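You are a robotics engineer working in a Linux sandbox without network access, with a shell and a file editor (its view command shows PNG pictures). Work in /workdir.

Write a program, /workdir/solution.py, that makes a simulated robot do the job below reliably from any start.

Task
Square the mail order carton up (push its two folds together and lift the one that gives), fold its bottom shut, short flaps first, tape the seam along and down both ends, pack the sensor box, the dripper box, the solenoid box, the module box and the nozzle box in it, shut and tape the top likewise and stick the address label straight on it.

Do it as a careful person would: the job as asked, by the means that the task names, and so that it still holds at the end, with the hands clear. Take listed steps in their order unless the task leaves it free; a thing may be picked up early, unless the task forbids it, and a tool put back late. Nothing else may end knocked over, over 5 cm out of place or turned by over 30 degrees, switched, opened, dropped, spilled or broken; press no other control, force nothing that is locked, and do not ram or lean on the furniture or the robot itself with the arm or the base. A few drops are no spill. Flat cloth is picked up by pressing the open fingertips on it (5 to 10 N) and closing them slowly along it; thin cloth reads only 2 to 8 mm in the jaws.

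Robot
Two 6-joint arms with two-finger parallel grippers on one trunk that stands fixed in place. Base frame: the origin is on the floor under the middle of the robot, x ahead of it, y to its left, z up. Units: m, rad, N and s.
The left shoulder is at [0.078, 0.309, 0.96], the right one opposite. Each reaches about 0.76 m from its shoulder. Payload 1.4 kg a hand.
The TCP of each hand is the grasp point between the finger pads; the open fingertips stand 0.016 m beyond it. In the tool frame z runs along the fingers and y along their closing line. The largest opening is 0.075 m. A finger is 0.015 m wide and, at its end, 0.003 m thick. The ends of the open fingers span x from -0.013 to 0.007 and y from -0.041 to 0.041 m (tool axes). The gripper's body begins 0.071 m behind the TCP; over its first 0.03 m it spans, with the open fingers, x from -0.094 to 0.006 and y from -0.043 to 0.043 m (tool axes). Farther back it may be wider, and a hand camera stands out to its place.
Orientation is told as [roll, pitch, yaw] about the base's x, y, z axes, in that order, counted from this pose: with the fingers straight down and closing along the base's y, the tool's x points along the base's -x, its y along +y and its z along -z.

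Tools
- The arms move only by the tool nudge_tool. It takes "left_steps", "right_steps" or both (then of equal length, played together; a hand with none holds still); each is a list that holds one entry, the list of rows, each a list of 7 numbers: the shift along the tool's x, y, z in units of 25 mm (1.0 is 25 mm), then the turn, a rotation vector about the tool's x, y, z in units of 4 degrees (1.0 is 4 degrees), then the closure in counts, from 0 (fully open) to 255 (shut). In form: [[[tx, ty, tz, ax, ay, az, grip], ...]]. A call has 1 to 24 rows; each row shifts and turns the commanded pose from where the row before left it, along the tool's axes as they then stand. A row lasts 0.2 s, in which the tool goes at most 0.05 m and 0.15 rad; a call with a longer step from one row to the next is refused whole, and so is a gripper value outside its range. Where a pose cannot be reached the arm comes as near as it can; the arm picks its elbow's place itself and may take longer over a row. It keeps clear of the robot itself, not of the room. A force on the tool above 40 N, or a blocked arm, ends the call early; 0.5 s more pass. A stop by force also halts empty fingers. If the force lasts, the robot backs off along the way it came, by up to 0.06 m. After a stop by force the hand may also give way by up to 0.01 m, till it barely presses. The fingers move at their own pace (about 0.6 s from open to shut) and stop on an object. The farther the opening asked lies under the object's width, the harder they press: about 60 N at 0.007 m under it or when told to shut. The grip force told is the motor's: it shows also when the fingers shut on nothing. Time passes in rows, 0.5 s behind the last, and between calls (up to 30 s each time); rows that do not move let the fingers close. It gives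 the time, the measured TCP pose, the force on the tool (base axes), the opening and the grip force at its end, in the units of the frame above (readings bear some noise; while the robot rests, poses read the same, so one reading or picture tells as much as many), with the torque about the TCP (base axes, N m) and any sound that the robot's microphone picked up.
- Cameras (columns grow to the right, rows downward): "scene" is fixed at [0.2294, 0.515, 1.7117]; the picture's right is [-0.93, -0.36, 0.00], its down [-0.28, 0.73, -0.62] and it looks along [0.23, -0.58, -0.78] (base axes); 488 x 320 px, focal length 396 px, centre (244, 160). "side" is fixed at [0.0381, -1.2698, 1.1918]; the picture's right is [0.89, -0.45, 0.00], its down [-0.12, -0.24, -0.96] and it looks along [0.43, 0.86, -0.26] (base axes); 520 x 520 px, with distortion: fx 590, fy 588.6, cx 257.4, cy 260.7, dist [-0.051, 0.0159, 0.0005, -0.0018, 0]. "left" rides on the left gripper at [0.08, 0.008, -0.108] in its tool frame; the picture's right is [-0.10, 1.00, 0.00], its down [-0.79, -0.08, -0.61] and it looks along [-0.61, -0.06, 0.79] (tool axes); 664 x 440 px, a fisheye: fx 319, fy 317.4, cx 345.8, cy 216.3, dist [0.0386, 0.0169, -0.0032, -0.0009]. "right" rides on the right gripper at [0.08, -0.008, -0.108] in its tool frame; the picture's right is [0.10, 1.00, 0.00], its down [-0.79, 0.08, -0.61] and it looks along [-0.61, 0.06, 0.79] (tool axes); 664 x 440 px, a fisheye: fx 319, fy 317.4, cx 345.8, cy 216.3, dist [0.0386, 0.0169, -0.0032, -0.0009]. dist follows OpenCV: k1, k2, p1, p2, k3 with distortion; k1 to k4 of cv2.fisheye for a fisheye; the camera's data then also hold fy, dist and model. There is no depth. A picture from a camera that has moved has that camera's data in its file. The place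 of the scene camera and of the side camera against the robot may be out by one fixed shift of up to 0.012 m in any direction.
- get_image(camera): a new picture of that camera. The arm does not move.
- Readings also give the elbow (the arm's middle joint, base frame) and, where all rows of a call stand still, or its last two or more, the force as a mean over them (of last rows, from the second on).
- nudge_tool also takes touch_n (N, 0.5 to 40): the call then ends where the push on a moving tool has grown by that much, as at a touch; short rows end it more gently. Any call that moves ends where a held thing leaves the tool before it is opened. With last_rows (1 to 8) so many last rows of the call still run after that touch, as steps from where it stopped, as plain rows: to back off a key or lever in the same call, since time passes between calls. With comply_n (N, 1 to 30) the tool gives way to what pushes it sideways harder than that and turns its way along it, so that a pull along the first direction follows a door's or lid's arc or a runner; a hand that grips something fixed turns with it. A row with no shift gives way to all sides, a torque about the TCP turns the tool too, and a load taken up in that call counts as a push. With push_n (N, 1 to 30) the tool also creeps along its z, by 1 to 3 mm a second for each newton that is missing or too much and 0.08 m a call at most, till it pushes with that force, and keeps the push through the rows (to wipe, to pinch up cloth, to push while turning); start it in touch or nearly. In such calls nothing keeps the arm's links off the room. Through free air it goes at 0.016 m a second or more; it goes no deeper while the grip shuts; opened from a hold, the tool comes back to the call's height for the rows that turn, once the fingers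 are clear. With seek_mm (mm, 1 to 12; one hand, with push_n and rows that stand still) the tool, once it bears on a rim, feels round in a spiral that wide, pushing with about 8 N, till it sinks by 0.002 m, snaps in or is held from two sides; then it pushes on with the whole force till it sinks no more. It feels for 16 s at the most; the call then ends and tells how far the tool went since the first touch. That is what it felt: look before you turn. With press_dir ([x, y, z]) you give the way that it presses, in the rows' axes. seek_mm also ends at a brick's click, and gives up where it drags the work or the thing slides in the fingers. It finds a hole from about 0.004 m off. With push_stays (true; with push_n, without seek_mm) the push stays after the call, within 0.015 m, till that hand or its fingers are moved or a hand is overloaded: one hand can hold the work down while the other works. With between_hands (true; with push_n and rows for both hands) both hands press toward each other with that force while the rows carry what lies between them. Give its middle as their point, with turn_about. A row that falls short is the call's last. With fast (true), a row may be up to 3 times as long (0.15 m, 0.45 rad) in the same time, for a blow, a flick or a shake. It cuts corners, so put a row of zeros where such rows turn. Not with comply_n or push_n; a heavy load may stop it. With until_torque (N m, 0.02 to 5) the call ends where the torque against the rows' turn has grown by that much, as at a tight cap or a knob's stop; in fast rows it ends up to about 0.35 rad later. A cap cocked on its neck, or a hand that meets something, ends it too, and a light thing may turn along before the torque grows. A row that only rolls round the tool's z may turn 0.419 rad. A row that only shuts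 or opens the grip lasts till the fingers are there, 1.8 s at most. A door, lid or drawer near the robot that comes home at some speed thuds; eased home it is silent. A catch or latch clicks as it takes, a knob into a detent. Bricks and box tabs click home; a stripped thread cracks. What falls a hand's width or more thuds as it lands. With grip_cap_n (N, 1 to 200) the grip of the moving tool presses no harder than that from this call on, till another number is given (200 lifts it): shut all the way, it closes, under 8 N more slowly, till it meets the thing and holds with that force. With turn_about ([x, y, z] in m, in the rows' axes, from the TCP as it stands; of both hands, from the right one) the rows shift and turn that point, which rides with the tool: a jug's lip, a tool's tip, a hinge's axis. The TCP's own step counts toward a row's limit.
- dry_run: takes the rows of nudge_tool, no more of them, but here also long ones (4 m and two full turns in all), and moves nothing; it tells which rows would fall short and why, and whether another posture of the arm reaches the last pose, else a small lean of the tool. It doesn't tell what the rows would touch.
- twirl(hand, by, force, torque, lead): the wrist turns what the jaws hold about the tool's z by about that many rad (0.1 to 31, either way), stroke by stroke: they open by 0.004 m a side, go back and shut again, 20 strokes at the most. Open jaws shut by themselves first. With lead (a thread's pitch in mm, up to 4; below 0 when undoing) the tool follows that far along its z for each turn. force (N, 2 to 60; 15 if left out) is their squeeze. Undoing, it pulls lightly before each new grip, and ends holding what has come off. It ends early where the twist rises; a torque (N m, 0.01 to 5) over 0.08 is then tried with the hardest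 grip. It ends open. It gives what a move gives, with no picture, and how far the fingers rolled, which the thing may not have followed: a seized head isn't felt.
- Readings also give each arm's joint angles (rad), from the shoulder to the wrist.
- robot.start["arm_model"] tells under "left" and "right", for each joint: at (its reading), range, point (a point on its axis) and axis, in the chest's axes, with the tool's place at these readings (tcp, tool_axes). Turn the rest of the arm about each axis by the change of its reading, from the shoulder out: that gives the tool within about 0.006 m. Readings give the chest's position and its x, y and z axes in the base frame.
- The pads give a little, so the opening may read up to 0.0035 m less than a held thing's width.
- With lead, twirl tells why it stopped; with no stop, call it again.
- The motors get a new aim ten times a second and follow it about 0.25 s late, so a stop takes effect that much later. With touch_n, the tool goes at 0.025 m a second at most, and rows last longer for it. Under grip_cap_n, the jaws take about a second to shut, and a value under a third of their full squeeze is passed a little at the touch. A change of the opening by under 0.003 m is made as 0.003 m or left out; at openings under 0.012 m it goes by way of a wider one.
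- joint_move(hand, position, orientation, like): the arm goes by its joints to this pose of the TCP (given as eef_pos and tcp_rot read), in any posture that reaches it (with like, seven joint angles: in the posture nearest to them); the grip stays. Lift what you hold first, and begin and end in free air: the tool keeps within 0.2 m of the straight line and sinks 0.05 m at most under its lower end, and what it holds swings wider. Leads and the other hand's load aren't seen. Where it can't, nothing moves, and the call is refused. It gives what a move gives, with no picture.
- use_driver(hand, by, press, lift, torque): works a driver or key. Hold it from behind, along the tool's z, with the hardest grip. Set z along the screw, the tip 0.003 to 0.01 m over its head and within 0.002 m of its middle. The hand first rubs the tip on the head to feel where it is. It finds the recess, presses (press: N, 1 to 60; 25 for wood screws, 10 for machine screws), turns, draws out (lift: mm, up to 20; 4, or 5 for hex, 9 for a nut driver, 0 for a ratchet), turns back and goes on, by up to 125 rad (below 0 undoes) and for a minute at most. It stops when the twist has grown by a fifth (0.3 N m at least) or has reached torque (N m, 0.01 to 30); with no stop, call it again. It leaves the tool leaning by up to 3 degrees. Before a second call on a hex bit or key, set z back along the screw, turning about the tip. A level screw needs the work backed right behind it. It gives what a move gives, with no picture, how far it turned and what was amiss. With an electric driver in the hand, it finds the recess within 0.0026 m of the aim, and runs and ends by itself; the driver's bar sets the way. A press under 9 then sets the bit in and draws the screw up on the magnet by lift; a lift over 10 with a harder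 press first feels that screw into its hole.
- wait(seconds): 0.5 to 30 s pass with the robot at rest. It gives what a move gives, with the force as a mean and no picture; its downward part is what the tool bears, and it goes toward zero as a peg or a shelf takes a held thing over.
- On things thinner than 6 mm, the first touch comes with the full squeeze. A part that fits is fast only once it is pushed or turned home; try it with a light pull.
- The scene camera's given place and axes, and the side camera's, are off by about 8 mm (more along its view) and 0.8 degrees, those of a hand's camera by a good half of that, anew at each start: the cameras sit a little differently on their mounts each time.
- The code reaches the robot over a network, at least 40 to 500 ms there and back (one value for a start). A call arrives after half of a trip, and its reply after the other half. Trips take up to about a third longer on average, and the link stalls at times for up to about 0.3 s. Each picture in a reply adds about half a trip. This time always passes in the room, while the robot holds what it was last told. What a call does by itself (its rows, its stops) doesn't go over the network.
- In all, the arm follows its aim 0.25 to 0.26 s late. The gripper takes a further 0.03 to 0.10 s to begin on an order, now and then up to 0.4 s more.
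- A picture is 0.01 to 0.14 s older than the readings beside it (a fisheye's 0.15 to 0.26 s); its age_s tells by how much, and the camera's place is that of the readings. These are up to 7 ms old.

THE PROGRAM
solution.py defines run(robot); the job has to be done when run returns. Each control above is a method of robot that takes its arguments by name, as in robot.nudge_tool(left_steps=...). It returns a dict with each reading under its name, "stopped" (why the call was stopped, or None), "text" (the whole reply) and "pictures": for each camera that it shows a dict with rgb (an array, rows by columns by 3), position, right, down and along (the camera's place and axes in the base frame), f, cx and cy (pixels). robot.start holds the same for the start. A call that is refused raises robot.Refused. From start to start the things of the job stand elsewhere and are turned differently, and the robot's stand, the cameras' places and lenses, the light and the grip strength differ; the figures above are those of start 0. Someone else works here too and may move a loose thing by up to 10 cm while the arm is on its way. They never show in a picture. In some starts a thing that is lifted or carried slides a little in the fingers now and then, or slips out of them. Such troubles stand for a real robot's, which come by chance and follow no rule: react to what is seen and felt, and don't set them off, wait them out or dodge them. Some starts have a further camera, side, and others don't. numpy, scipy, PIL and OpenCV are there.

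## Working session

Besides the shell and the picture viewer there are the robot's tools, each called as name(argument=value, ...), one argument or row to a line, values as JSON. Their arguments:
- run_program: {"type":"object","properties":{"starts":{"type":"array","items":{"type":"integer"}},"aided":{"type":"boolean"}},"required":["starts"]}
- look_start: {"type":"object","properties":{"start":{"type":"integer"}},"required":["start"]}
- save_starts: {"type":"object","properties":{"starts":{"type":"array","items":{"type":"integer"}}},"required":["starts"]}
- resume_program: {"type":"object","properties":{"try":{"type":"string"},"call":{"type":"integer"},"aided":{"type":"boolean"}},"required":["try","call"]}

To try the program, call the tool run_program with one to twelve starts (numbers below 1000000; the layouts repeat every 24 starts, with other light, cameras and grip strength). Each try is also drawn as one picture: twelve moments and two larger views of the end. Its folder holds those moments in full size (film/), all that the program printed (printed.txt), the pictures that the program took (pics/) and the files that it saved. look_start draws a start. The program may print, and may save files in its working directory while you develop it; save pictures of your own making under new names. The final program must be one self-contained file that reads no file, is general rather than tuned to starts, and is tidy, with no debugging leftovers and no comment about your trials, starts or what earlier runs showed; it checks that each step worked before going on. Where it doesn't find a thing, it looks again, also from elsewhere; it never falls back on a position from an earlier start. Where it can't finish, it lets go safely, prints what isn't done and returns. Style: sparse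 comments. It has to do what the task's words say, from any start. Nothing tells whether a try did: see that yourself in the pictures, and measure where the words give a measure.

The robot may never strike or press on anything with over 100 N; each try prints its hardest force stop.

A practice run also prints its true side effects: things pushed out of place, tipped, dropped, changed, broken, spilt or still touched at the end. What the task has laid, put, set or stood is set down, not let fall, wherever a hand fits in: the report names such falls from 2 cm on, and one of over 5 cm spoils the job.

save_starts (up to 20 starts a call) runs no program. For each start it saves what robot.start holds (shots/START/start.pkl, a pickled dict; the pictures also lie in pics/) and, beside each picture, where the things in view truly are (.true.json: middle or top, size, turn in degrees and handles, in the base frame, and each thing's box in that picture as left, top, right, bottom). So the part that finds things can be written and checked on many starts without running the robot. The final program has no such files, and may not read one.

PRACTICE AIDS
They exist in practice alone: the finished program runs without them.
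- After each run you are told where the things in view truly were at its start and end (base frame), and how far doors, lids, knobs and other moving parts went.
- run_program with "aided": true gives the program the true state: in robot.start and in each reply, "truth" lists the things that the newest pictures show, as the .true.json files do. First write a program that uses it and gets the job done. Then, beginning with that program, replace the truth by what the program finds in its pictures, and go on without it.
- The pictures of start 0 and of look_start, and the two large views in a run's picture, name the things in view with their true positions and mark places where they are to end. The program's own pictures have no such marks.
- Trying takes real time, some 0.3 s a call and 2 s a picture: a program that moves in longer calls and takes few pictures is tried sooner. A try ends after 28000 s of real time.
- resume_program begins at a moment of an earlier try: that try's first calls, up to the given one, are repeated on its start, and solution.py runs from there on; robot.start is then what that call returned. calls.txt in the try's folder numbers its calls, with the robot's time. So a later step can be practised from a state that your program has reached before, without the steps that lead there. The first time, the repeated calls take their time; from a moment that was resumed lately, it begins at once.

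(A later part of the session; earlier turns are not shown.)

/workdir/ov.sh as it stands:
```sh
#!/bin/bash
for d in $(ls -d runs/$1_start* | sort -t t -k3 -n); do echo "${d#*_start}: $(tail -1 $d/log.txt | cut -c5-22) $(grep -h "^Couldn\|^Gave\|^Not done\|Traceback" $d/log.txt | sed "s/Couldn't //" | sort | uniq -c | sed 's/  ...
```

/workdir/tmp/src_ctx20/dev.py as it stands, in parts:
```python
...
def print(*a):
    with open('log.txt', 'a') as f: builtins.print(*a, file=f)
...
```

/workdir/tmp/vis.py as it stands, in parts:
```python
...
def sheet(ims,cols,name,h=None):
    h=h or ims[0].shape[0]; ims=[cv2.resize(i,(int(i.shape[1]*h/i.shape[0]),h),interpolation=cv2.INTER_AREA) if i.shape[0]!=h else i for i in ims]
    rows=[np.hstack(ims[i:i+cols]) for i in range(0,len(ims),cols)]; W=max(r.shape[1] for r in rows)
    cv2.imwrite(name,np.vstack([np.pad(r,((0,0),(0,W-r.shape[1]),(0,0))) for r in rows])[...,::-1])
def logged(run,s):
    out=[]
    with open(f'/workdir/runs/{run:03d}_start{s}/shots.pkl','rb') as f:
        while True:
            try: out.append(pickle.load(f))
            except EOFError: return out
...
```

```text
truly, parts that move: mail order carton left bottom flap turns from 90 (shut) to 0 (open) degrees: 0 at the start, 0 to 150.9 on the way, 89.7 at the end; mail order carton left wall turns from 90 (shut) to 0 (open) degrees: 2 at the start, 2 to 93.6 on the way, 90.1 at the end; mail order carton front bottom flap turns from 90 (shut) to 0 (open) degrees: 0 at the start, -1.7 to 90.3 on the way, 90 at the end; mail order carton left top flap turns from 90 (shut) to 0 (open) degrees: 0 at the start, 0 to 155 on the way, 92.9 at the end; mail order carton front top flap turns from 90 (shut) to 0 (open) degrees: 0 at the start, -0.6 to 90.3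 on the way, 88.6 at the end; mail order carton back bottom flap turns from 90 (shut) to 0 (open) degrees: 0 at the start, -2.5 to 90.3 on the way, 90 at the end; mail order carton back wall turns from 90 (shut) to 0 (open) degrees: 178 at the start, 45 to 178 on the way, 89.9 at the end; mail order carton right bottom flap turns from 90 (shut) to 0 (open) degrees: -0 at the start, -0 to 142.9 on the way, 89.7 at the end

start 129: the program ran to its end; ended at 1795 s after 885 calls; force stops 0; side effects: none; picture: runs/104_start129/film.png
truly, at the start (base frame, m): mail order carton middle [0.501, -0.16, 0.742], turned -116.0 degrees; sensor box middle [0.504, 0.069, 0.76], turned -71.0 degrees; mail order carton inside top [0.461, -0.141, 0.828], turned -116.0 degrees; dripper box middle [0.329, 0.141, 0.757], turned 96.0 degrees; solenoid box middle [0.597, 0.243, 0.76], turned -109.0 degrees; module box middle [0.413, 0.103, 0.756], turned -74.0 degrees; nozzle box middle [0.513, 0.246, 0.755], turned -175.0 degrees; address label middle [0.625, 0.104, 0.815], turned -109.0 degrees; mail order carton front bottom flap middle [0.417, -0.12, 0.742], turned to 0.0 degrees (shut 90.0, open 0.0); mail order carton left bottom flap middle [0.436, -0.09, 0.749], turned to 0.0 degrees (shut 90.0, open 0.0); mail order carton back bottom flap middle [0.343, -0.273, 0.752], turned to 0.0 degrees (shut 90.0, open 0.0); mail order carton right bottom flap middle [0.331, -0.306, 0.745], turned to -0.0 degrees (shut 90.0, open 0.0); mail order carton left wall middle [0.517, -0.129, 0.749], turned to 2.0 degrees (shut 90.0, open 0.0); mail order carton back wall middle [0.428, -0.313, 0.752], turned to 178.0 degrees (shut 90.0, open 0.0); mail order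 carton right wall middle [0.412, -0.345, 0.745], turned to 2.0 degrees (shut 90.0, open 0.0); mail order carton front top flap middle [0.586, -0.201, 0.742], turned to 0.0 degrees (shut 90.0, open 0.0)
truly, at the end (base frame, m): mail order carton middle [0.522, -0.076, 0.792], turned -34.0 degrees; sensor box middle [0.512, -0.211, 0.767], turned -36.0 degrees; mail order carton inside top [0.474, -0.148, 0.748], turned -34.0 degrees; dripper box middle [0.515, -0.212, 0.805], turned 142.0 degrees; solenoid box middle [0.561, -0.165, 0.799], turned 142.0 degrees; module box middle [0.566, -0.169, 0.763], turned -36.0 degrees; nozzle box middle [0.495, -0.124, 0.759], turned 145.0 degrees; address label middle [0.458, -0.179, 0.845], turned -123.0 degrees; red tape gun middle [0.457, -0.549, 0.769], turned 11.0 degrees; mail order carton back wall middle [0.423, -0.218, 0.792], turned to 88.9 degrees (shut 90.0, open 0.0); mail order carton back top flap middle [0.447, -0.183, 0.843], turned to 90.2 degrees (shut 90.0, open 0.0); mail order carton right top flap middle [0.538, -0.19, 0.839], turned to 90.0 degrees (shut 90.0, open 0.0); mail order carton left top flap middle [0.406, -0.104, 0.835], turned to 95.6 degrees (shut 90.0, open 0.0); mail order carton back bottom flap middle [0.447, -0.183, 0.742], turned to 90.0 degrees (shut 90.0, open 0.0); mail order carton right wall middle [0.573, -0.215, 0.792], turned to 91.1 degrees (shut 90.0, open 0.0); mail order carton left wall middle [0.371, -0.079, 0.792], turned to 91.1 degrees (shut 90.0, open 0.0)
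truly, parts that move: mail order carton front bottom flap turns from 90 (shut) to 0 (open) degrees: 0 at the start, -0.4 to 90.3 on the way, 90 at the end; mail order carton left bottom flap turns from 90 (shut) to 0 (open) degrees: 0 at the start, -1.3 to 150 on the way, 89.7 at the end; mail order carton back bottom flap turns from 90 (shut) to 0 (open) degrees: 0 at the start, -2.5 to 90.3 on the way, 90 at the end; mail order carton right bottom flap turns from 90 (shut) to 0 (open) degrees: -0 at the start, -0 to 145.4 on the way, 89.7 at the end; mail order carton left wall turns from 90 (shut) to 0 (open) degrees: 2 at the start, 2 to 92.7 on the way, 91.1 at the end; mail order carton back wall turns from 90 (shut) to 0 (open) degrees: 178 at the start, 45 to 178 on the way, 88.9 at the end; mail order carton right wall turns from 90 (shut) to 0 (open) degrees: 2 at the start, 2 to 135 on the way, 91.1 at the end; mail order carton front top flap turns from 90 (shut) to 0 (open) degrees: 0 at the start, -0.6 to 90.3 on the way, 90.2 at the end

start 132: the program ran to its end; ended at 1657 s after 901 calls; force stops 0; side effects: none; picture: runs/104_start132/film.png
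truly, at the start (base frame, m): mail order carton middle [0.473, -0.06, 0.742], turned -77.0 degrees; sensor box middle [0.603, 0.275, 0.76], turned 82.0 degrees; mail order carton inside top [0.43, -0.071, 0.828], turned -77.0 degrees; dripper box middle [0.364, 0.375, 0.757], turned -4.0 degrees; solenoid box middle [0.399, 0.249, 0.76], turned 49.0 degrees; module box middle [0.4, 0.145, 0.756], turned -112.0 degrees; nozzle box middle [0.315, 0.138, 0.755], turned -149.0 degrees; address label middle [0.643, 0.14, 0.815], turned -84.0 degrees; mail order carton left bottom flap middle [0.378, -0.047, 0.749], turned to 0.0 degrees (shut 90.0, open 0.0); mail order carton front bottom flap middle [0.382, -0.082, 0.742], turned to 0.0 degrees (shut 90.0, open 0.0); mail order carton left wall middle [0.465, -0.026, 0.749], turned to 2.0 degrees (shut 90.0, open 0.0); mail order carton back bottom flap middle [0.421, -0.247, 0.752], turned to 0.0 degrees (shut 90.0, open 0.0); mail order carton left top flap middle [0.553, -0.006, 0.749], turned to 0.0 degrees (shut 90.0, open 0.0); mail order carton front top flap middle [0.565, -0.039, 0.742], turned to 0.0 degrees (shut 90.0, open 0.0); mail order carton right bottom flap middle [0.433, -0.281, 0.745], turned to -0.0 degrees (shut 90.0, open 0.0); mail order carton back wall middle [0.512, -0.226, 0.752], turned to 178.0 degrees (shut 90.0, open 0.0)
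truly, at the end (base frame, m): mail order carton middle [0.511, -0.077, 0.792], turned -32.0 degrees; sensor box middle [0.508, -0.214, 0.767], turned -32.0 degrees; mail order carton inside top [0.466, -0.151, 0.748], turned -32.0 degrees; dripper box middle [0.505, -0.212, 0.805], turned -32.0 degrees; solenoid box middle [0.553, -0.165, 0.799], turned -31.0 degrees; module box middle [0.557, -0.166, 0.763], turned 148.0 degrees; nozzle box middle [0.485, -0.124, 0.758], turned 148.0 degrees; address label middle [0.45, -0.186, 0.845], turned -121.0 degrees; mail order carton back wall middle [0.42, -0.225, 0.792], turned to 90.0 degrees (shut 90.0, open 0.0); mail order carton back top flap middle [0.443, -0.188, 0.843], turned to 90.2 degrees (shut 90.0, open 0.0); red tape gun middle [0.56, -0.414, 0.769], turned 23.0 degrees
truly, parts that move: mail order carton left bottom flap turns from 90 (shut) to 0 (open) degrees: 0 at the start, -1.5 to 153.4 on the way, 89.7 at the end; mail order carton front bottom flap turns from 90 (shut) to 0 (open) degrees: 0 at the start, -0.9 to 90.4 on the way, 90 at the end; mail order carton left wall turns from 90 (shut) to 0 (open) degrees: 2 at the start, 2 to 135 on the way, 90 at the end; mail order carton back bottom flap turns from 90 (shut) to 0 (open) degrees: 0 at the start, -2.6 to 90.4 on the way, 90 at the end; mail order carton left top flap turns from 90 (shut) to 0 (open) degrees: 0 at the start, 0 to 157.2 on the way, 94.3 at the end; mail order carton front top flap turns from 90 (shut) to 0 (open) degrees: 0 at the start, -0.6 to 90.3 on the way, 90.2 at the end; mail order carton right bottom flap turns from 90 (shut) to 0 (open) degrees: -0 at the start, -0 to 143.6 on the way, 89.7 at the end; mail order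 carton back wall turns from 90 (shut) to 0 (open) degrees: 178 at the start, 45 to 178 on the way, 90 at the end

start 134: the program ran to its end; ended at 1801 s after 989 calls; force stops 1, the hardest at 51 N; side effects: none; picture: runs/104_start134/film.png
truly, at the start (base frame, m): mail order carton middle [0.53, -0.195, 0.742], turned -90.0 degrees; sensor box middle [0.597, -0.019, 0.76], turned 143.0 degrees; mail order carton inside top [0.485, -0.195, 0.828], turned -90.0 degrees; dripper box middle [0.555, 0.136, 0.757], turned 66.0 degrees; solenoid box middle [0.408, 0.181, 0.76], turned 1.0 degrees; module box middle [0.447, 0.038, 0.756], turned 82.0 degrees; nozzle box middle [0.713, 0.147, 0.755], turned 14.0 degrees; address label middle [0.705, 0.045, 0.815], turned -90.0 degrees; mail order carton left bottom flap middle [0.44, -0.16, 0.749], turned to 0.0 degrees (shut 90.0, open 0.0); mail order carton front bottom flap middle [0.436, -0.195, 0.742], turned to 0.0 degrees (shut 90.0, open 0.0); mail order carton back bottom flap middle [0.436, -0.365, 0.752], turned to 0.0 degrees (shut 90.0, open 0.0); mail order carton left wall middle [0.53, -0.16, 0.749], turned to 2.0 degrees (shut 90.0, open 0.0); mail order carton right bottom flap middle [0.44, -0.4, 0.745], turned to -0.0 degrees (shut 90.0, open 0.0); mail order carton back wall middle [0.53, -0.365, 0.752], turned to 178.0 degrees (shut 90.0, open 0.0); mail order carton left top flap middle [0.62, -0.16, 0.749], turned to 0.0 degrees (shut 90.0, open 0.0); mail order carton right wall middle [0.53, -0.4, 0.745], turned to 2.0 degrees (shut 90.0, open 0.0)
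truly, at the end (base frame, m): mail order carton middle [0.516, -0.092, 0.792], turned -22.0 degrees; sensor box middle [0.541, -0.23, 0.767], turned 156.0 degrees; mail order carton inside top [0.483, -0.173, 0.748], turned -22.0 degrees; dripper box middle [0.543, -0.23, 0.805], turned -25.0 degrees; solenoid box middle [0.575, -0.17, 0.799], turned -24.0 degrees; module box middle [0.579, -0.175, 0.763], turned 156.0 degrees; nozzle box middle [0.5, -0.144, 0.758], turned -23.0 degrees; address label middle [0.48, -0.206, 0.845], turned -112.0 degrees; mail order carton back wall middle [0.448, -0.252, 0.792], turned to 89.4 degrees (shut 90.0, open 0.0)
truly, parts that move: mail order carton left bottom flap turns from 90 (shut) to 0 (open) degrees: 0 at the start, 0 to 148.2 on the way, 89.7 at the end; mail order carton front bottom flap turns from 90 (shut) to 0 (open) degrees: 0 at the start, -1 to 90.3 on the way, 90 at the end; mail order carton back bottom flap turns from 90 (shut) to 0 (open) degrees: 0 at the start, -2.5 to 90.3 on the way, 90 at the end; mail order carton left wall turns from 90 (shut) to 0 (open) degrees: 2 at the start, 2 to 108.9 on the way, 90.6 at the end; mail order carton right bottom flap turns from 90 (shut) to 0 (open) degrees: -0 at the start, -0 to 144.8 on the way, 89.7 at the end; mail order carton back wall turns from 90 (shut) to 0 (open) degrees: 178 at the start, 45 to 178 on the way, 89.4 at the end; mail order carton left top flap turns from 90 (shut) to 0 (open) degrees: 0 at the start, -0.2 to 165 on the way, 99.1 at the end; mail order carton right wall turns from 90 (shut) to 0 (open) degrees: 2 at the start, 2 to 135 on the way, 90.6 at the end

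start 136: the program ran to its end; ended at 1968 s after 922 calls; force stops 1, the hardest at 40 N; side effects: none; picture: runs/104_start136/film.png
truly, at the start (base frame, m): mail order carton middle [0.48, -0.045, 0.742], turned -90.0 degrees; sensor box middle [0.536, 0.272, 0.76], turned -72.0 degrees; mail order carton inside top [0.435, -0.045, 0.828], turned -90.0 degrees; dripper box middle [0.669, 0.073, 0.757], turned -47.0 degrees; solenoid box middle [0.408, 0.206, 0.76], turned -150.0 degrees; module box middle [0.475, 0.117, 0.756], turned 7.0 degrees; nozzle box middle [0.451, 0.353, 0.755], turned 1.0 degrees; address label middle [0.655, 0.195, 0.815], turned -90.0 degrees; mail order carton front bottom flap middle [0.386, -0.045, 0.742], turned to 0.0 degrees (shut 90.0, open 0.0); mail order carton left bottom flap middle [0.39, -0.01, 0.749], turned to 0.0 degrees (shut 90.0, open 0.0); mail order carton back bottom flap middle [0.386, -0.215, 0.752], turned to 0.0 degrees (shut 90.0, open 0.0); mail order carton right bottom flap middle [0.39, -0.25, 0.745], turned to -0.0 degrees (shut 90.0, open 0.0); mail order carton left wall middle [0.48, -0.01, 0.749], turned to 2.0 degrees (shut 90.0, open 0.0); mail order carton back wall middle [0.48, -0.215, 0.752], turned to 178.0 degrees (shut 90.0, open 0.0); mail order carton right wall middle [0.48, -0.25, 0.745], turned to 2.0 degrees (shut 90.0, open 0.0); mail order carton front top flap middle [0.574, -0.045, 0.742], turned to 0.0 degrees (shut 90.0, open 0.0)
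truly, at the end (base frame, m): mail order carton middle [0.519, -0.076, 0.792], turned -27.0 degrees; sensor box middle [0.523, -0.208, 0.767], turned -31.0 degrees; mail order carton inside top [0.479, -0.153, 0.748], turned -27.0 degrees; dripper box middle [0.521, -0.209, 0.805], turned -31.0 degrees; solenoid box middle [0.567, -0.157, 0.799], turned 149.0 degrees; module box middle [0.573, -0.163, 0.763], turned 150.0 degrees; nozzle box middle [0.495, -0.124, 0.758], turned -29.0 degrees; address label middle [0.469, -0.185, 0.845], turned -117.0 degrees; red tape gun middle [0.516, -0.462, 0.769], turned 10.0 degrees; mail order carton back wall middle [0.436, -0.228, 0.792], turned to 88.9 degrees (shut 90.0, open 0.0); mail order carton back top flap middle [0.456, -0.19, 0.843], turned to 90.1 degrees (shut 90.0, open 0.0)
truly, parts that move: mail order carton front bottom flap turns from 90 (shut) to 0 (open) degrees: 0 at the start, -3.3 to 90.3 on the way, 90 at the end; mail order carton left bottom flap turns from 90 (shut) to 0 (open) degrees: 0 at the start, 0 to 150.9 on the way, 89.7 at the end; mail order carton back bottom flap turns from 90 (shut) to 0 (open) degrees: 0 at the start, -2.6 to 90.3 on the way, 90 at the end; mail order carton right bottom flap turns from 90 (shut) to 0 (open) degrees: -0 at the start, -0 to 144.3 on the way, 89.7 at the end; mail order carton left wall turns from 90 (shut) to 0 (open) degrees: 2 at the start, 2 to 94.5 on the way, 91.1 at the end; mail order carton back wall turns from 90 (shut) to 0 (open) degrees: 178 at the start, 45 to 178 on the way, 88.9 at the end; mail order carton right wall turns from 90 (shut) to 0 (open) degrees: 2 at the start, 2 to 135 on the way, 91.1 at the end; mail order carton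 front top flap turns from 90 (shut) to 0 (open) degrees: 0 at the start, -0.4 to 90.3 on the way, 90.2 at the end

start 137: the program ran to its end; ended at 1692 s after 915 calls; force stops 0; side effects: none; picture: runs/104_start137/film.png
truly, at the start (base frame, m): mail order carton middle [0.48, -0.195, 0.742], turned -90.0 degrees; sensor box middle [0.565, 0.118, 0.76], turned -178.0 degrees; mail order carton inside top [0.435, -0.195, 0.828], turned -90.0 degrees; dripper box middle [0.408, 0.2, 0.757], turned -5.0 degrees; solenoid box middle [0.455, 0.027, 0.76], turned 90.0 degrees; module box middle [0.361, 0.03, 0.756], turned -30.0 degrees; nozzle box middle [0.344, 0.11, 0.755], turned 38.0 degrees; address label middle [0.655, 0.045, 0.815], turned -90.0 degrees; mail order carton front bottom flap middle [0.386, -0.195, 0.742], turned to 0.0 degrees (shut 90.0, open 0.0); mail order carton left bottom flap middle [0.39, -0.16, 0.749], turned to 0.0 degrees (shut 90.0, open 0.0); mail order carton back bottom flap middle [0.386, -0.365, 0.752], turned to 0.0 degrees (shut 90.0, open 0.0); mail order carton left wall middle [0.48, -0.16, 0.749], turned to 2.0 degrees (shut 90.0, open 0.0); mail order carton right bottom flap middle [0.39, -0.4, 0.745], turned to -0.0 degrees (shut 90.0, open 0.0); mail order carton back wall middle [0.48, -0.365, 0.752], turned to 178.0 degrees (shut 90.0, open 0.0); mail order carton right wall middle [0.48, -0.4, 0.745], turned to 2.0 degrees (shut 90.0, open 0.0); mail order carton left top flap middle [0.57, -0.16, 0.749], turned to 0.0 degrees (shut 90.0, open 0.0)
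truly, at the end (base frame, m): mail order carton middle [0.522, -0.08, 0.792], turned -22.0 degrees; sensor box middle [0.543, -0.216, 0.767], turned 157.0 degrees; mail order carton inside top [0.489, -0.16, 0.748], turned -22.0 degrees; dripper box middle [0.544, -0.218, 0.805], turned -23.0 degrees; solenoid box middle [0.58, -0.158, 0.799], turned 156.0 degrees; module box middle [0.583, -0.165, 0.763], turned -23.0 degrees; nozzle box middle [0.505, -0.133, 0.758], turned -24.0 degrees; address label middle [0.488, -0.196, 0.845], turned -110.0 degrees; mail order carton back wall middle [0.456, -0.241, 0.792], turned to 90.0 degrees (shut 90.0, open 0.0); mail order carton back top flap middle [0.473, -0.201, 0.843], turned to 90.1 degrees (shut 90.0, open 0.0); red tape gun middle [0.515, -0.614, 0.769], turned 11.0 degrees; mail order carton left top flap middle [0.416, -0.131, 0.834], turned to 96.2 degrees (shut 90.0, open 0.0); mail order carton back bottom flap middle [0.473, -0.201, 0.742], turned to 90.0 degrees (shut 90.0, open 0.0); mail order carton left wall middle [0.376, -0.115, 0.792], turned to 90.0 degrees (shut 90.0, open 0.0); mail order carton right top flap middle [0.562, -0.19, 0.839], turned to 89.9 degrees (shut 90.0, open 0.0); mail order carton left bottom flap middle [0.416, -0.131, 0.745], turned to 89.7 degrees (shut 90.0, open 0.0)
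truly, parts that move: mail order carton front bottom flap turns from 90 (shut) to 0 (open) degrees: 0 at the start, -1.6 to 90.4 on the way, 90 at the end; mail order carton left bottom flap turns from 90 (shut) to 0 (open) degrees: 0 at the start, 0 to 153.9 on the way, 89.7 at the end; mail order carton back bottom flap turns from 90 (shut) to 0 (open) degrees: 0 at the start, -2.4 to 90.4 on the way, 90 at the end; mail order carton left wall turns from 90 (shut) to 0 (open) degrees: 2 at the start, 2 to 135 on the way, 90 at the end; mail order carton right bottom flap turns from 90 (shut) to 0 (open) degrees: -0 at the start, -0 to 143.9 on the way, 89.7 at the end; mail order carton back wall turns from 90 (shut) to 0 (open) degrees: 178 at the start, 45 to 178 on the way, 90 at the end; mail order carton right wall turns from 90 (shut) to 0 (open) degrees: 2 at the start, 2 to 135 on the way, 90 at the end; mail order carton left top flap turns from 90 (shut) to 0 (open) degrees: 0 at the start, 0 to 160.3 on the way, 96.2 at the end
```

```bash
cd /workdir && cp -r src tmp/src_run104; ./ov.sh 104 | cut -c1-250; for s in 134 136; do grep -B6 -A3 "^stopped.*force" runs/104_start$s/log.txt | cut -c1-260; done; cat tmp/tape.py; python3 tmp/tape.py 104 120 122 123 124 125 127 128 129 132 134 136 137
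```

```text
120: t 1976 cpu 48 tape  1 make room: the solenoid isn't where it was;
122: t 1856 cpu 49 tape 
123: t 1651 cpu 47 tape  1 put the tape gun back: the gun isn't where it was;
124: t 1767 cpu 49 tape 
125: t 1712 cpu 48 tape  1 square the carton up: the fold doesn't give;
127: t 1734 cpu 50 tape  1 find the things on the table: the solenoid isn't found;
128: t 1776 cpu 54 tape 
129: t 1795 cpu 46 tape 
132: t 1657 cpu 48 tape  1 pack the dripper box: a move was stopped;
134: t 1801 cpu 51 tape  1 tape the top: a move was stopped;
136: t 1968 cpu 50 tape  1 slide the flat carton into reach: a move was stopped;
137: t 1692 cpu 48 tape  1 pack the sensor box: the sensor isn't where it was;
      roll [ 42.  11. -34.] (1, -8) -> [51. -0.  9.] [ -1.5  -3.5 -11.5]
      [807] heard: rip
      roll [ 80.  11. -48.] (1, -8) -> [84. -2.  6.] [ -2.5  -4.  -12. ]
hold 1.0 0.03 [-0.615  0.866 -0.246 -1.441  0.618  0.442]
      [811] TEXT stops so far: 1, the hardest at 51 N
      [811] TEXT stopped in row 5 (left hand): the force on the tool passed its limit at 51 N (the readings are from after the stop); the commanded pose is now the measured one
stopped: stopped in row 5 (left hand): the force on the tool passed its limit at 51 N (the readings are from after the stop); the commanded pose is now the measured one [] [('left', array([-0.61,  0.86, -0.34, -1.18,  0.58,  0.44]), array([ 0.4,  0. , -0.3]))]
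Couldn't tape the top: a move was stopped
[813 1484s] == look things over
  [819] see 0.87 up1 0.451 -0.139 yaw -31 sh 90 fl [90 90 90 90] [111 108 107 105]
      creep [4 1 2] [ 1 -2  0]
      creep [-2 -1  1] [ 2 -2  1]
      creep [6 2 7] [2 0 0]
      creep [-1  0  1] [-1  0  0]
      [172] TEXT stops so far: 1, the hardest at 40 N
      [172] TEXT stopped in row 5 (left hand): the force on the tool passed its limit at 40 N (the readings are from after the stop); the commanded pose is now the measured one
stopped: stopped in row 5 (left hand): the force on the tool passed its limit at 40 N (the readings are from after the stop); the commanded pose is now the measured one [] [('left', array([-0.67,  1.24, -0.65, -1.34, -0.21, -0.44]), array([-3. ,  1.7,  0.7])),
Couldn't slide the flat carton into reach: a move was stopped
[174 352s] == look things over
  [181] see 0.98 lies 0.524 -0.286 yaw -15 sh 2 fl [0 0 0 0] [0 0 0 0]
import sys; sys.path.insert(0,'/workdir/tmp')
from vis import *
from builtins import print
def seam(c):
    M=c.middle; yaw=wrap(math.atan2(M[1,1],M[0,1])-2.1,math.pi)+2.1
    return pose([*M[:2,3],M[2,3]+HIGH_LONG+CARD/2],rz(yaw))
def unrolled(sh,c,res=0.001):
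    S=seam(c); end=LONG/2+CARD; s,y=np.meshgrid(np.arange(-end-0.09,end+0.09,res),np.arange(-0.05,0.05,res))
    P=apply(S,np.stack([np.clip(s,-end,end),y,-np.maximum(np.abs(s)-end,0)],-1)); n=np.where((np.abs(s)>end)[...,None],np.sign(s)[...,None]*S[:3,0],EZ)
    face=(unit(sh.T[:3,3]-P)*n).sum(-1); uv=sh.project(P)
    return sh.sample(sh.rgb,uv)*(face>0.15)[...,None],sh.sample(sh.tone,uv),face
if __name__=='__main__':
    run=int(sys.argv[1]); ims=[]
    for s in map(int,sys.argv[2:]):
        L=[d for d in logged(run,s) if d['tag']=='tape ends']
        for k in range(0,len(L),3):
            for d in L[k:k+2]:
                im=unrolled(shot_of(d),Carton(*d['carton']))[0].astype(np.uint8); im=np.clip(im*1.3,0,255).astype(np.uint8); cv2.putText(im,'%d:%d'%(s,d['n']),(2,12),0,0.4,(255,255,255)); ims.append(im)
    sheet(ims,2,'tmp/o.png',150)
```

View /workdir/tmp/o.png

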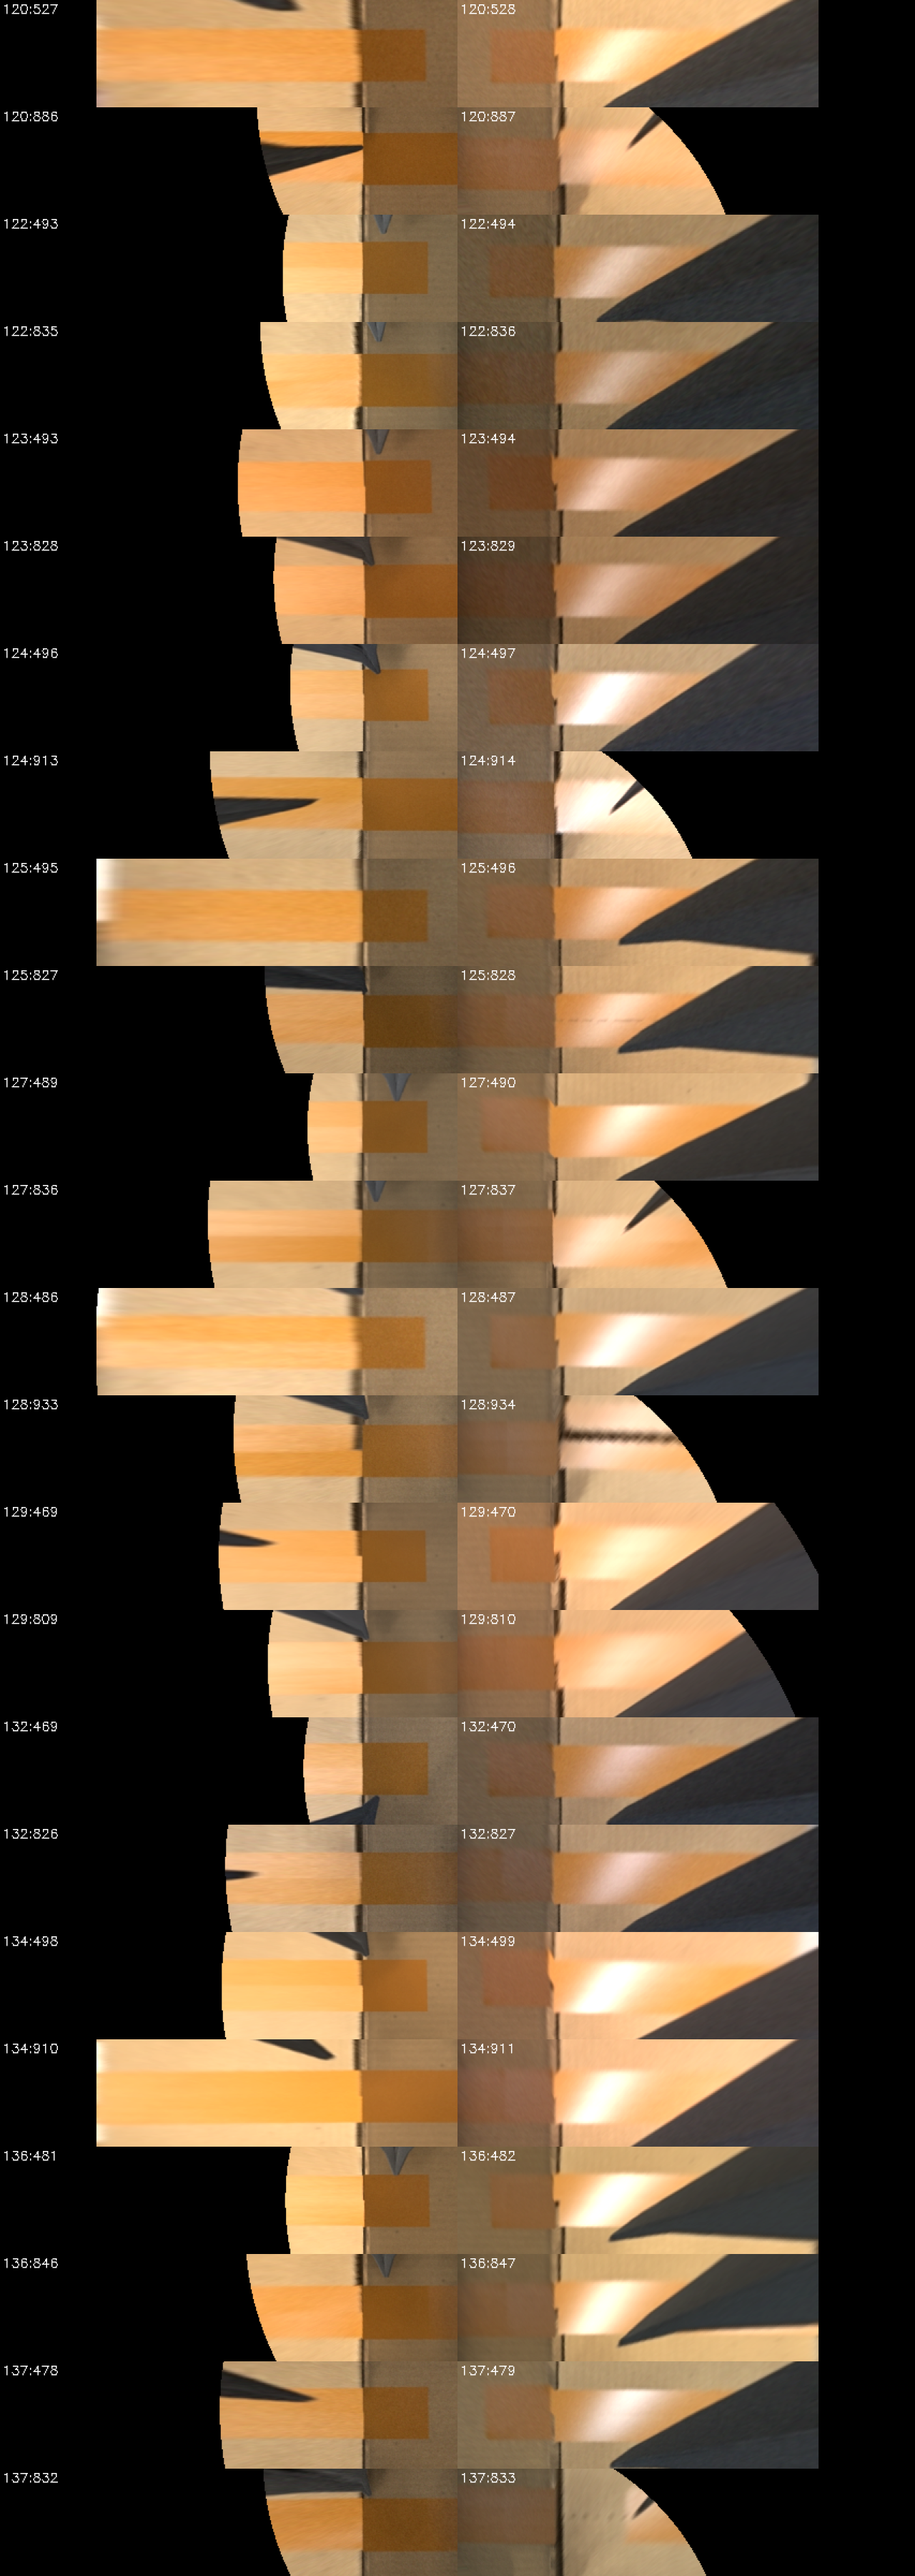

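```bash
cd /workdir && cat tmp/rl.py | head -20; python3 tmp/rl.py 104_start137 | cut -c1-900; python3 tmp/rl.py 104_start128 | cut -c1-900; grep -h "tape contrasts" runs/104_start137/log.txt runs/104_start128/log.txt; python3 - <<'E'
import sys; sys.path.insert(0,'/workdir/tmp')
from vis import *
ims=[]
for s,ns in ((137,(833,834)),(128,(934,935))):
    L={d['n']:d for d in logged(104,s)}; last=[d for d in L.values() if d['name']!='scene'][-1]
    for d in [L[ns[0]],last]: ims.append(cv2.imdecode(d['png'],1))
sheet(ims,2,'tmp/o.png',400)
E
```

```text
import re,sys
for a in sys.argv[1:]:
    out=''; on=False
    for l in open(f'/workdir/runs/{a}/log.txt').read().split('\n'):
        if '== tape' in l: out+='\n%s: '%a; on=True
        elif '==' in l: on=False
        if not on: continue
        m=re.search(r'roll \[ *(-?\d+)\. +(-?\d+)\. +(-?\d+)\.\] \((-?\d+), (-?\d+)\) -> \[ *(-?\d+)\. +(-?\d+)\. +(-?\d+)\.\]',l)
        if m: g=m.groups(); out+=' %s,%s>%s,%s'%(g[0],g[1],g[5],g[7])
        if 'heard' in l: out+=' '+''.join(w.strip()[0].upper() for w in l.split('heard:')[1].split(','))
        if 'mid tape' in l: out+='\n      '
    print(out)

104_start137:  -134,-50>-137,-50 R -134,-50>-132,-51 R -134,-26>-131,-27 R -132,-10>-122,5 -132,-2>-80,4 R -70,11>-40,5 R -55,11>-31,5 -40,11>-21,4 R 0,11>23,4 RR 42,11>60,3 RR 80,11>91,1 R 96,11>106,4 106,11>111,3 111,11>135,-9 136,-10>143,-18 136,-19>142,-16 136,-28>140,-34 R 134,-32>131,-31 134,-40>131,-49 RS 134,-46>129,-37 164,-45>167,-50 175,0>178,5 154,50>159,56
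104_start137:  -134,-50>-135,-49 R -134,-50>-131,-53 R -134,-26>-131,-27 R -131,-10>-131,-4 -131,-2>-125,7 -131,3>-124,5 -131,8>-91,13 -81,11>-56,9 SR -61,11>-43,9 R -40,11>-27,9 RR 0,11>15,9 RR 42,11>54,7 R 80,11>84,4 R 96,11>99,6 R 112,11>116,7 136,-7>137,-14 136,-16>136,-20 136,-22>135,-26 R 134,-26>134,-33 R 134,-34>133,-42 134,-42>133,-51 RS 134,-46>132,-33 164,-45>167,-47 175,0>178,7 154,50>159,58

104_start128:  -134,-50>-138,-48 R -134,-50>-133,-48 R -134,-26>-131,-32 R -133,-10>-131,-13 R -133,-2>-126,2 -133,3>-125,5 R -133,8>-96,10 -86,11>-69,10 -63,11>-59,9 R -40,11>-34,10 RR 0,11>8,10 RR 42,11>49,9 R 80,11>81,8 R 96,11>104,8 108,11>107,7 118,11>119,7 136,-3>139,-9 136,-12>137,-16 136,-18>137,-12 136,-27>135,-29 R 134,-31>130,-27 R 134,-39>129,-45 RS 134,-46>128,-39 164,-45>165,-55 175,0>176,-2 154,50>159,50
104_start128:  -134,-50>-135,-49 R -134,-50>-134,-47 R -134,-26>-133,-27 R -134,-10>-132,-9 R -134,-2>-128,0 -134,3>-117,13 R -94,11>-79,11 R -67,11>-57,11 R -40,11>-30,10 RR 0,11>13,11 RR 42,11>48,11 R 80,11>82,9 R 96,11>100,9 R 112,11>115,8 136,-2>139,-9 136,-11>138,-17 136,-15>138,-20 R 134,-19>130,-24 134,-27>129,-36 R 134,-35>129,-44 134,-43>129,-50 RS 134,-46>127,-39 164,-45>166,-56 175,0>175,-2 154,50>160,48
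tape contrasts [0.22 0.2  0.19 0.61 0.63 0.58 0.53 0.57]
tape contrasts [0.17 0.15 0.13 0.7  0.67 0.73 0.38 0.5 ]
tape contrasts [0.16 0.13 0.12 0.62 0.59 0.57 0.24 0.51]
tape contrasts [0.16 0.13 0.11 0.62 0.57 0.53 0.58 0.56]
```

View /workdir/tmp/o.png

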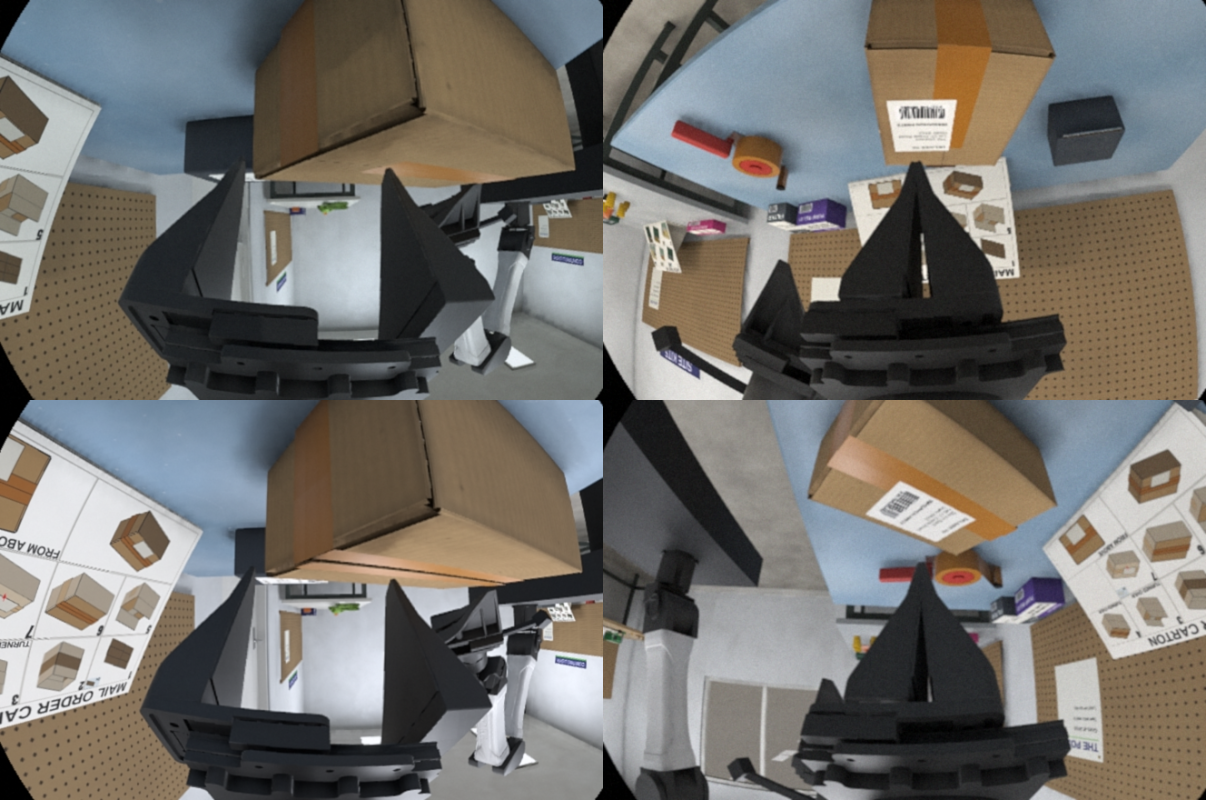

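```bash
cd /workdir && for d in runs/091_* runs/098_* runs/101_* runs/103_* runs/104_*; do python3 tmp/rl.py $(basename $d) | tr '\n' ' ' | sed 's/ \([0-9]*_start\)/\n\1/g'; echo; done | grep ":" > tmp/rolls.txt; wc -l < tmp/rolls.txt; python3 - <<'E'
import re
for l in open('/workdir/tmp/rolls.txt'):
    w=l.split(); k=[i for i,x in enumerate(w) if re.fullmatch('[A-Z]*S[A-Z]*',x)]
    if len(k)!=1: print(w[0],[' '.join(w[i-2:i+1]) for i in k])
E
grep -n "def view_along" -A16 src/eyes.py; grep -n "def look" -A12 src/eyes.py; grep -n "def view_from" -A18 src/eyes.py;  grep -n "def follow" -A34 src/arm.py; grep -n "def creep" -A22 src/arm.py
```

```text
117
091_start31: ['R -134,-50>-131,-56 SR', 'R 134,-33>132,-42 RS']
091_start36: ['091_start36: -134,-50>-134,-50 RSR', 'RSR -134,-50>-133,-55 SR', 'R 137,-46>133,-20 SRS']
098_start49: ['-133,3>-85,9 -75,11>-51,9 SR', '134,-21>132,-28 134,-29>130,-40 S']
098_start49: []
098_start50: []
098_start57: ['R -134,-50>-131,-62 SR', 'R 134,-39>134,-46 S']
098_start65: ['-135,8>-122,10 -135,13>-85,13 SR', 'R 134,-21>127,-29 RSR', '164,-45>158,-56 175,0>170,6 S']
098_start69: ['134,-28>128,-40 134,-46>127,-32 SR', 'SR 137,-46>127,-29 S']
101_start77: ['114,11>134,-48 134,-23>138,-38 SR', '175,0>175,12 154,50>158,62 S']
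101_start81: ['134,-43>133,-43 134,-46>133,-29 SR', 'SR 137,-46>134,-27 S']
103_start106: ['R 134,-32>131,-43 SR', '164,-45>165,-52 175,0>176,5 S']
103_start90: []
103_start91: ['134,-46>126,-27 137,-46>126,-26 SR', 'SR 140,-46>126,-24 S']
103_start94: ['R 134,-46>131,-29 SR', 'SR 137,-46>130,-25 S']
103_start95: ['134,-46>128,-28 137,-46>129,-25 SR', '175,0>179,12 154,50>156,63 S']
104_start134: ['104_start134: -134,-50>-133,-50 RSR', 'RSR -134,-50>-132,-55 SR']
104_start137: ['-131,8>-91,13 -81,11>-56,9 SR', '134,-34>133,-42 134,-42>133,-51 RS']
134:    def view_along(self, arm, target, direction, distances, heights, what):
135-        """Takes a hand to where its camera looks at the target as nearly in this direction as it can."""
136-        options = self.viewpoints(arm, target, distances, heights, range(-90, 91, 30))[0]
137-        cost = 2 * unit((options @ arm.mount)[:, :3, 3] - target) @ direction
138-        self.reach(arm, options[self.choose(arm, options[:, None], self.everything(), cost=cost, what=what)], hold=2)
139-
140-    def look(self, target, distance, arms=None, other_view=False, steep=False):
141-        """Pictures of a place from the free hands and from the scene camera."""
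142-        target = np.array(target, float)
143-        arms = sorted((arm for arm in arms or self.arms if not arm.holds), key=lambda arm: norm(arm.tip - target))
144-        return self.shoot(*[arm for arm in arms if self.view_from(arm, target, distance, other_view, steep)], "scene")
145-
146-    def calibration_poses(self, arm):
147-        """Postures, as unlike as can be, from which a hand sees the flat carton."""
148-        options = self.viewpoints(arm, self.carton.middle[:3, 3], (0.3, 0.36, 0.43, 0.52), (40, 50, 60, 70, 82), range(-120, 121, 30))[0]
149-        q, margin = arm.solve(options)
150-        options, q = options[margin > 0.12], q[margin > 0.12]
140:    def look(self, target, distance, arms=None, other_view=False, steep=False):
141-        """Pictures of a place from the free hands and from the scene camera."""
142-        target = np.array(target, float)
143-        arms = sorted((arm for arm in arms or self.arms if not arm.holds), key=lambda arm: norm(arm.tip - target))
144-        return self.shoot(*[arm for arm in arms if self.view_from(arm, target, distance, other_view, steep)], "scene")
145-
146-    def calibration_poses(self, arm):
147-        """Postures, as unlike as can be, from which a hand sees the flat carton."""
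148-        options = self.viewpoints(arm, self.carton.middle[:3, 3], (0.3, 0.36, 0.43, 0.52), (40, 50, 60, 70, 82), range(-120, 121, 30))[0]
149-        q, margin = arm.solve(options)
150-        options, q = options[margin > 0.12], q[margin > 0.12]
151-        free = self.clearance(arm, q, self.everything()) > 0.035
152-        options, q = options[free], q[free]
115:    def view_from(self, arm, target, distance, other_view=False, steep=False):
116-        """Takes a hand to where its camera sees the target well and the arm doesn't hide it from the scene camera."""
117-        options, rolled = self.viewpoints(arm, target, distance * np.array([0.85, 1, 1.2, 1.45]), (35, 45, 55, 65, 75), (-40, -20, 0, 20, 40))
118-        q, margin = arm.solve(options)
119-        options, q, rolled = (part[margin > 0.08] for part in (options, q, rolled))
120-        if not len(options):
121-            return False
122-        eye = (options @ arm.mount)[:, :3, 3] - target
123-        cost = (0.25 * np.abs(q - arm.q).max(-1) + 0.4 * rolled + 2 * np.abs(np.log(norm(eye) / distance)) + (2 + 18 * steep) * np.abs(unit(eye)[:, 2] - 0.8 - 0.2 * steep)
124-                + 6 * self.hides(arm, q, target, 0.45 * distance) - 0.8 * arm.side * unit(eye)[:, 1])
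125-        if other_view:
126-            cost += 1.2 * unit(eye) @ self.rng.normal(size=3)
127-        some = np.argsort(cost)[:250]
128-        room = self.clearance(arm, q[some], self.everything())
129-        if room.max() < 0.02:
130-            return False
131-        self.reach(arm, options[some[np.argmin(cost[some] + 100 * np.maximum(0.04 - room, 0))]], hold=2)
132-        return True
133-
233:    def follow(self, ways, speed=0.12, hold=1, grips=None):
234-        """Moves through tool poses on straight lines; two hands go through their lists in step."""
235-        ways = {arm: [arm.goal, *np.reshape(w, (-1, 4, 4))] for arm, w in ways.items()}
236-        poses = {arm: [] for arm in ways}
237-        for i in range(1, max(len(w) for w in ways.values())):
238-            legs = {arm: (w[min(i, len(w)) - 1], w[min(i, len(w) - 1)]) for arm, w in ways.items()}
239-            n = max(1, *(math.ceil(max(d, a / 4) / speed / 0.2 - 0.1) for d, a in (apart(*g) for g in legs.values())))
240-            for arm, (A, B) in legs.items():
241-                poses[arm] += [between(A, B, (k + 1) / n) for k in range(n)]
242-        paths = {}
243-        for arm, w in poses.items():
244-            paths[arm], margin = arm.solve(np.array(w))
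245-            if margin.min() < -0.2:
246-                raise Failed("a pose is out of the %s arm's reach" % arm.hand)
247-            if margin.min() < 0: print('   reach', arm.hand, margin.min().round(2), paths[arm][margin.argmin()])  #dev
248-        for arm, w in ways.items():
249-            arm.goal = w[-1]
250-        return self.play(paths, hold, grips)
251-
252-    def creep(self, ways, speed, pushes=None):
253-        """Goes through tool poses one by one, and makes up at each for what the fingertips were off by at the last."""
254-        offs = {arm: np.zeros(3) for arm in ways}
255-        for k, poses in enumerate(zip(*ways.values())):
256-            for arm in pushes or ():
257-                arm.push = pushes[arm][k]
258-            self.follow({arm: pose(offs[arm]) @ T for arm, T in zip(ways, poses)}, speed, hold=2)
259-            print('      creep', *[((arm.tip - apply(T, arm.point)) * 1e3).round().astype(int) for arm, T in zip(ways, poses)])  #dev
260-            for arm, T in zip(ways, poses):
261-                offs[arm] = np.clip(offs[arm] + 0.6 * (apply(T, arm.point) - arm.tip), -0.015, 0.015)
262-
263-    def settle(self, *arms, hold=2):
264-        """Takes up what is left between the tools and their goals."""
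265-        return self.play({arm: [arm.solve(arm.goal)[0]] for arm in arms}, hold)
266-
267-    def realign(self, arm):
252:    def creep(self, ways, speed, pushes=None):
253-        """Goes through tool poses one by one, and makes up at each for what the fingertips were off by at the last."""
254-        offs = {arm: np.zeros(3) for arm in ways}
255-        for k, poses in enumerate(zip(*ways.values())):
256-            for arm in pushes or ():
257-                arm.push = pushes[arm][k]
258-            self.follow({arm: pose(offs[arm]) @ T for arm, T in zip(ways, poses)}, speed, hold=2)
259-            print('      creep', *[((arm.tip - apply(T, arm.point)) * 1e3).round().astype(int) for arm, T in zip(ways, poses)])  #dev
260-            for arm, T in zip(ways, poses):
261-                offs[arm] = np.clip(offs[arm] + 0.6 * (apply(T, arm.point) - arm.tip), -0.015, 0.015)
262-
263-    def settle(self, *arms, hold=2):
264-        """Takes up what is left between the tools and their goals."""
265-        return self.play({arm: [arm.solve(arm.goal)[0]] for arm in arms}, hold)
266-
267-    def realign(self, arm):
268-        """Clears what the motors' aim has strayed by."""
269-        print('   astray', self.link.n, arm.hand, np.round(apart(fk(arm.hand, arm.wanted), fk(arm.hand, arm.q)), 3), arm.wanted - arm.q, arm.force)  #dev
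270-        goal = arm.goal
271-        self.sync(arm)
272-        arm.goal = goal
273-
274-    def refine(self, *arms, within=0.0015):
```

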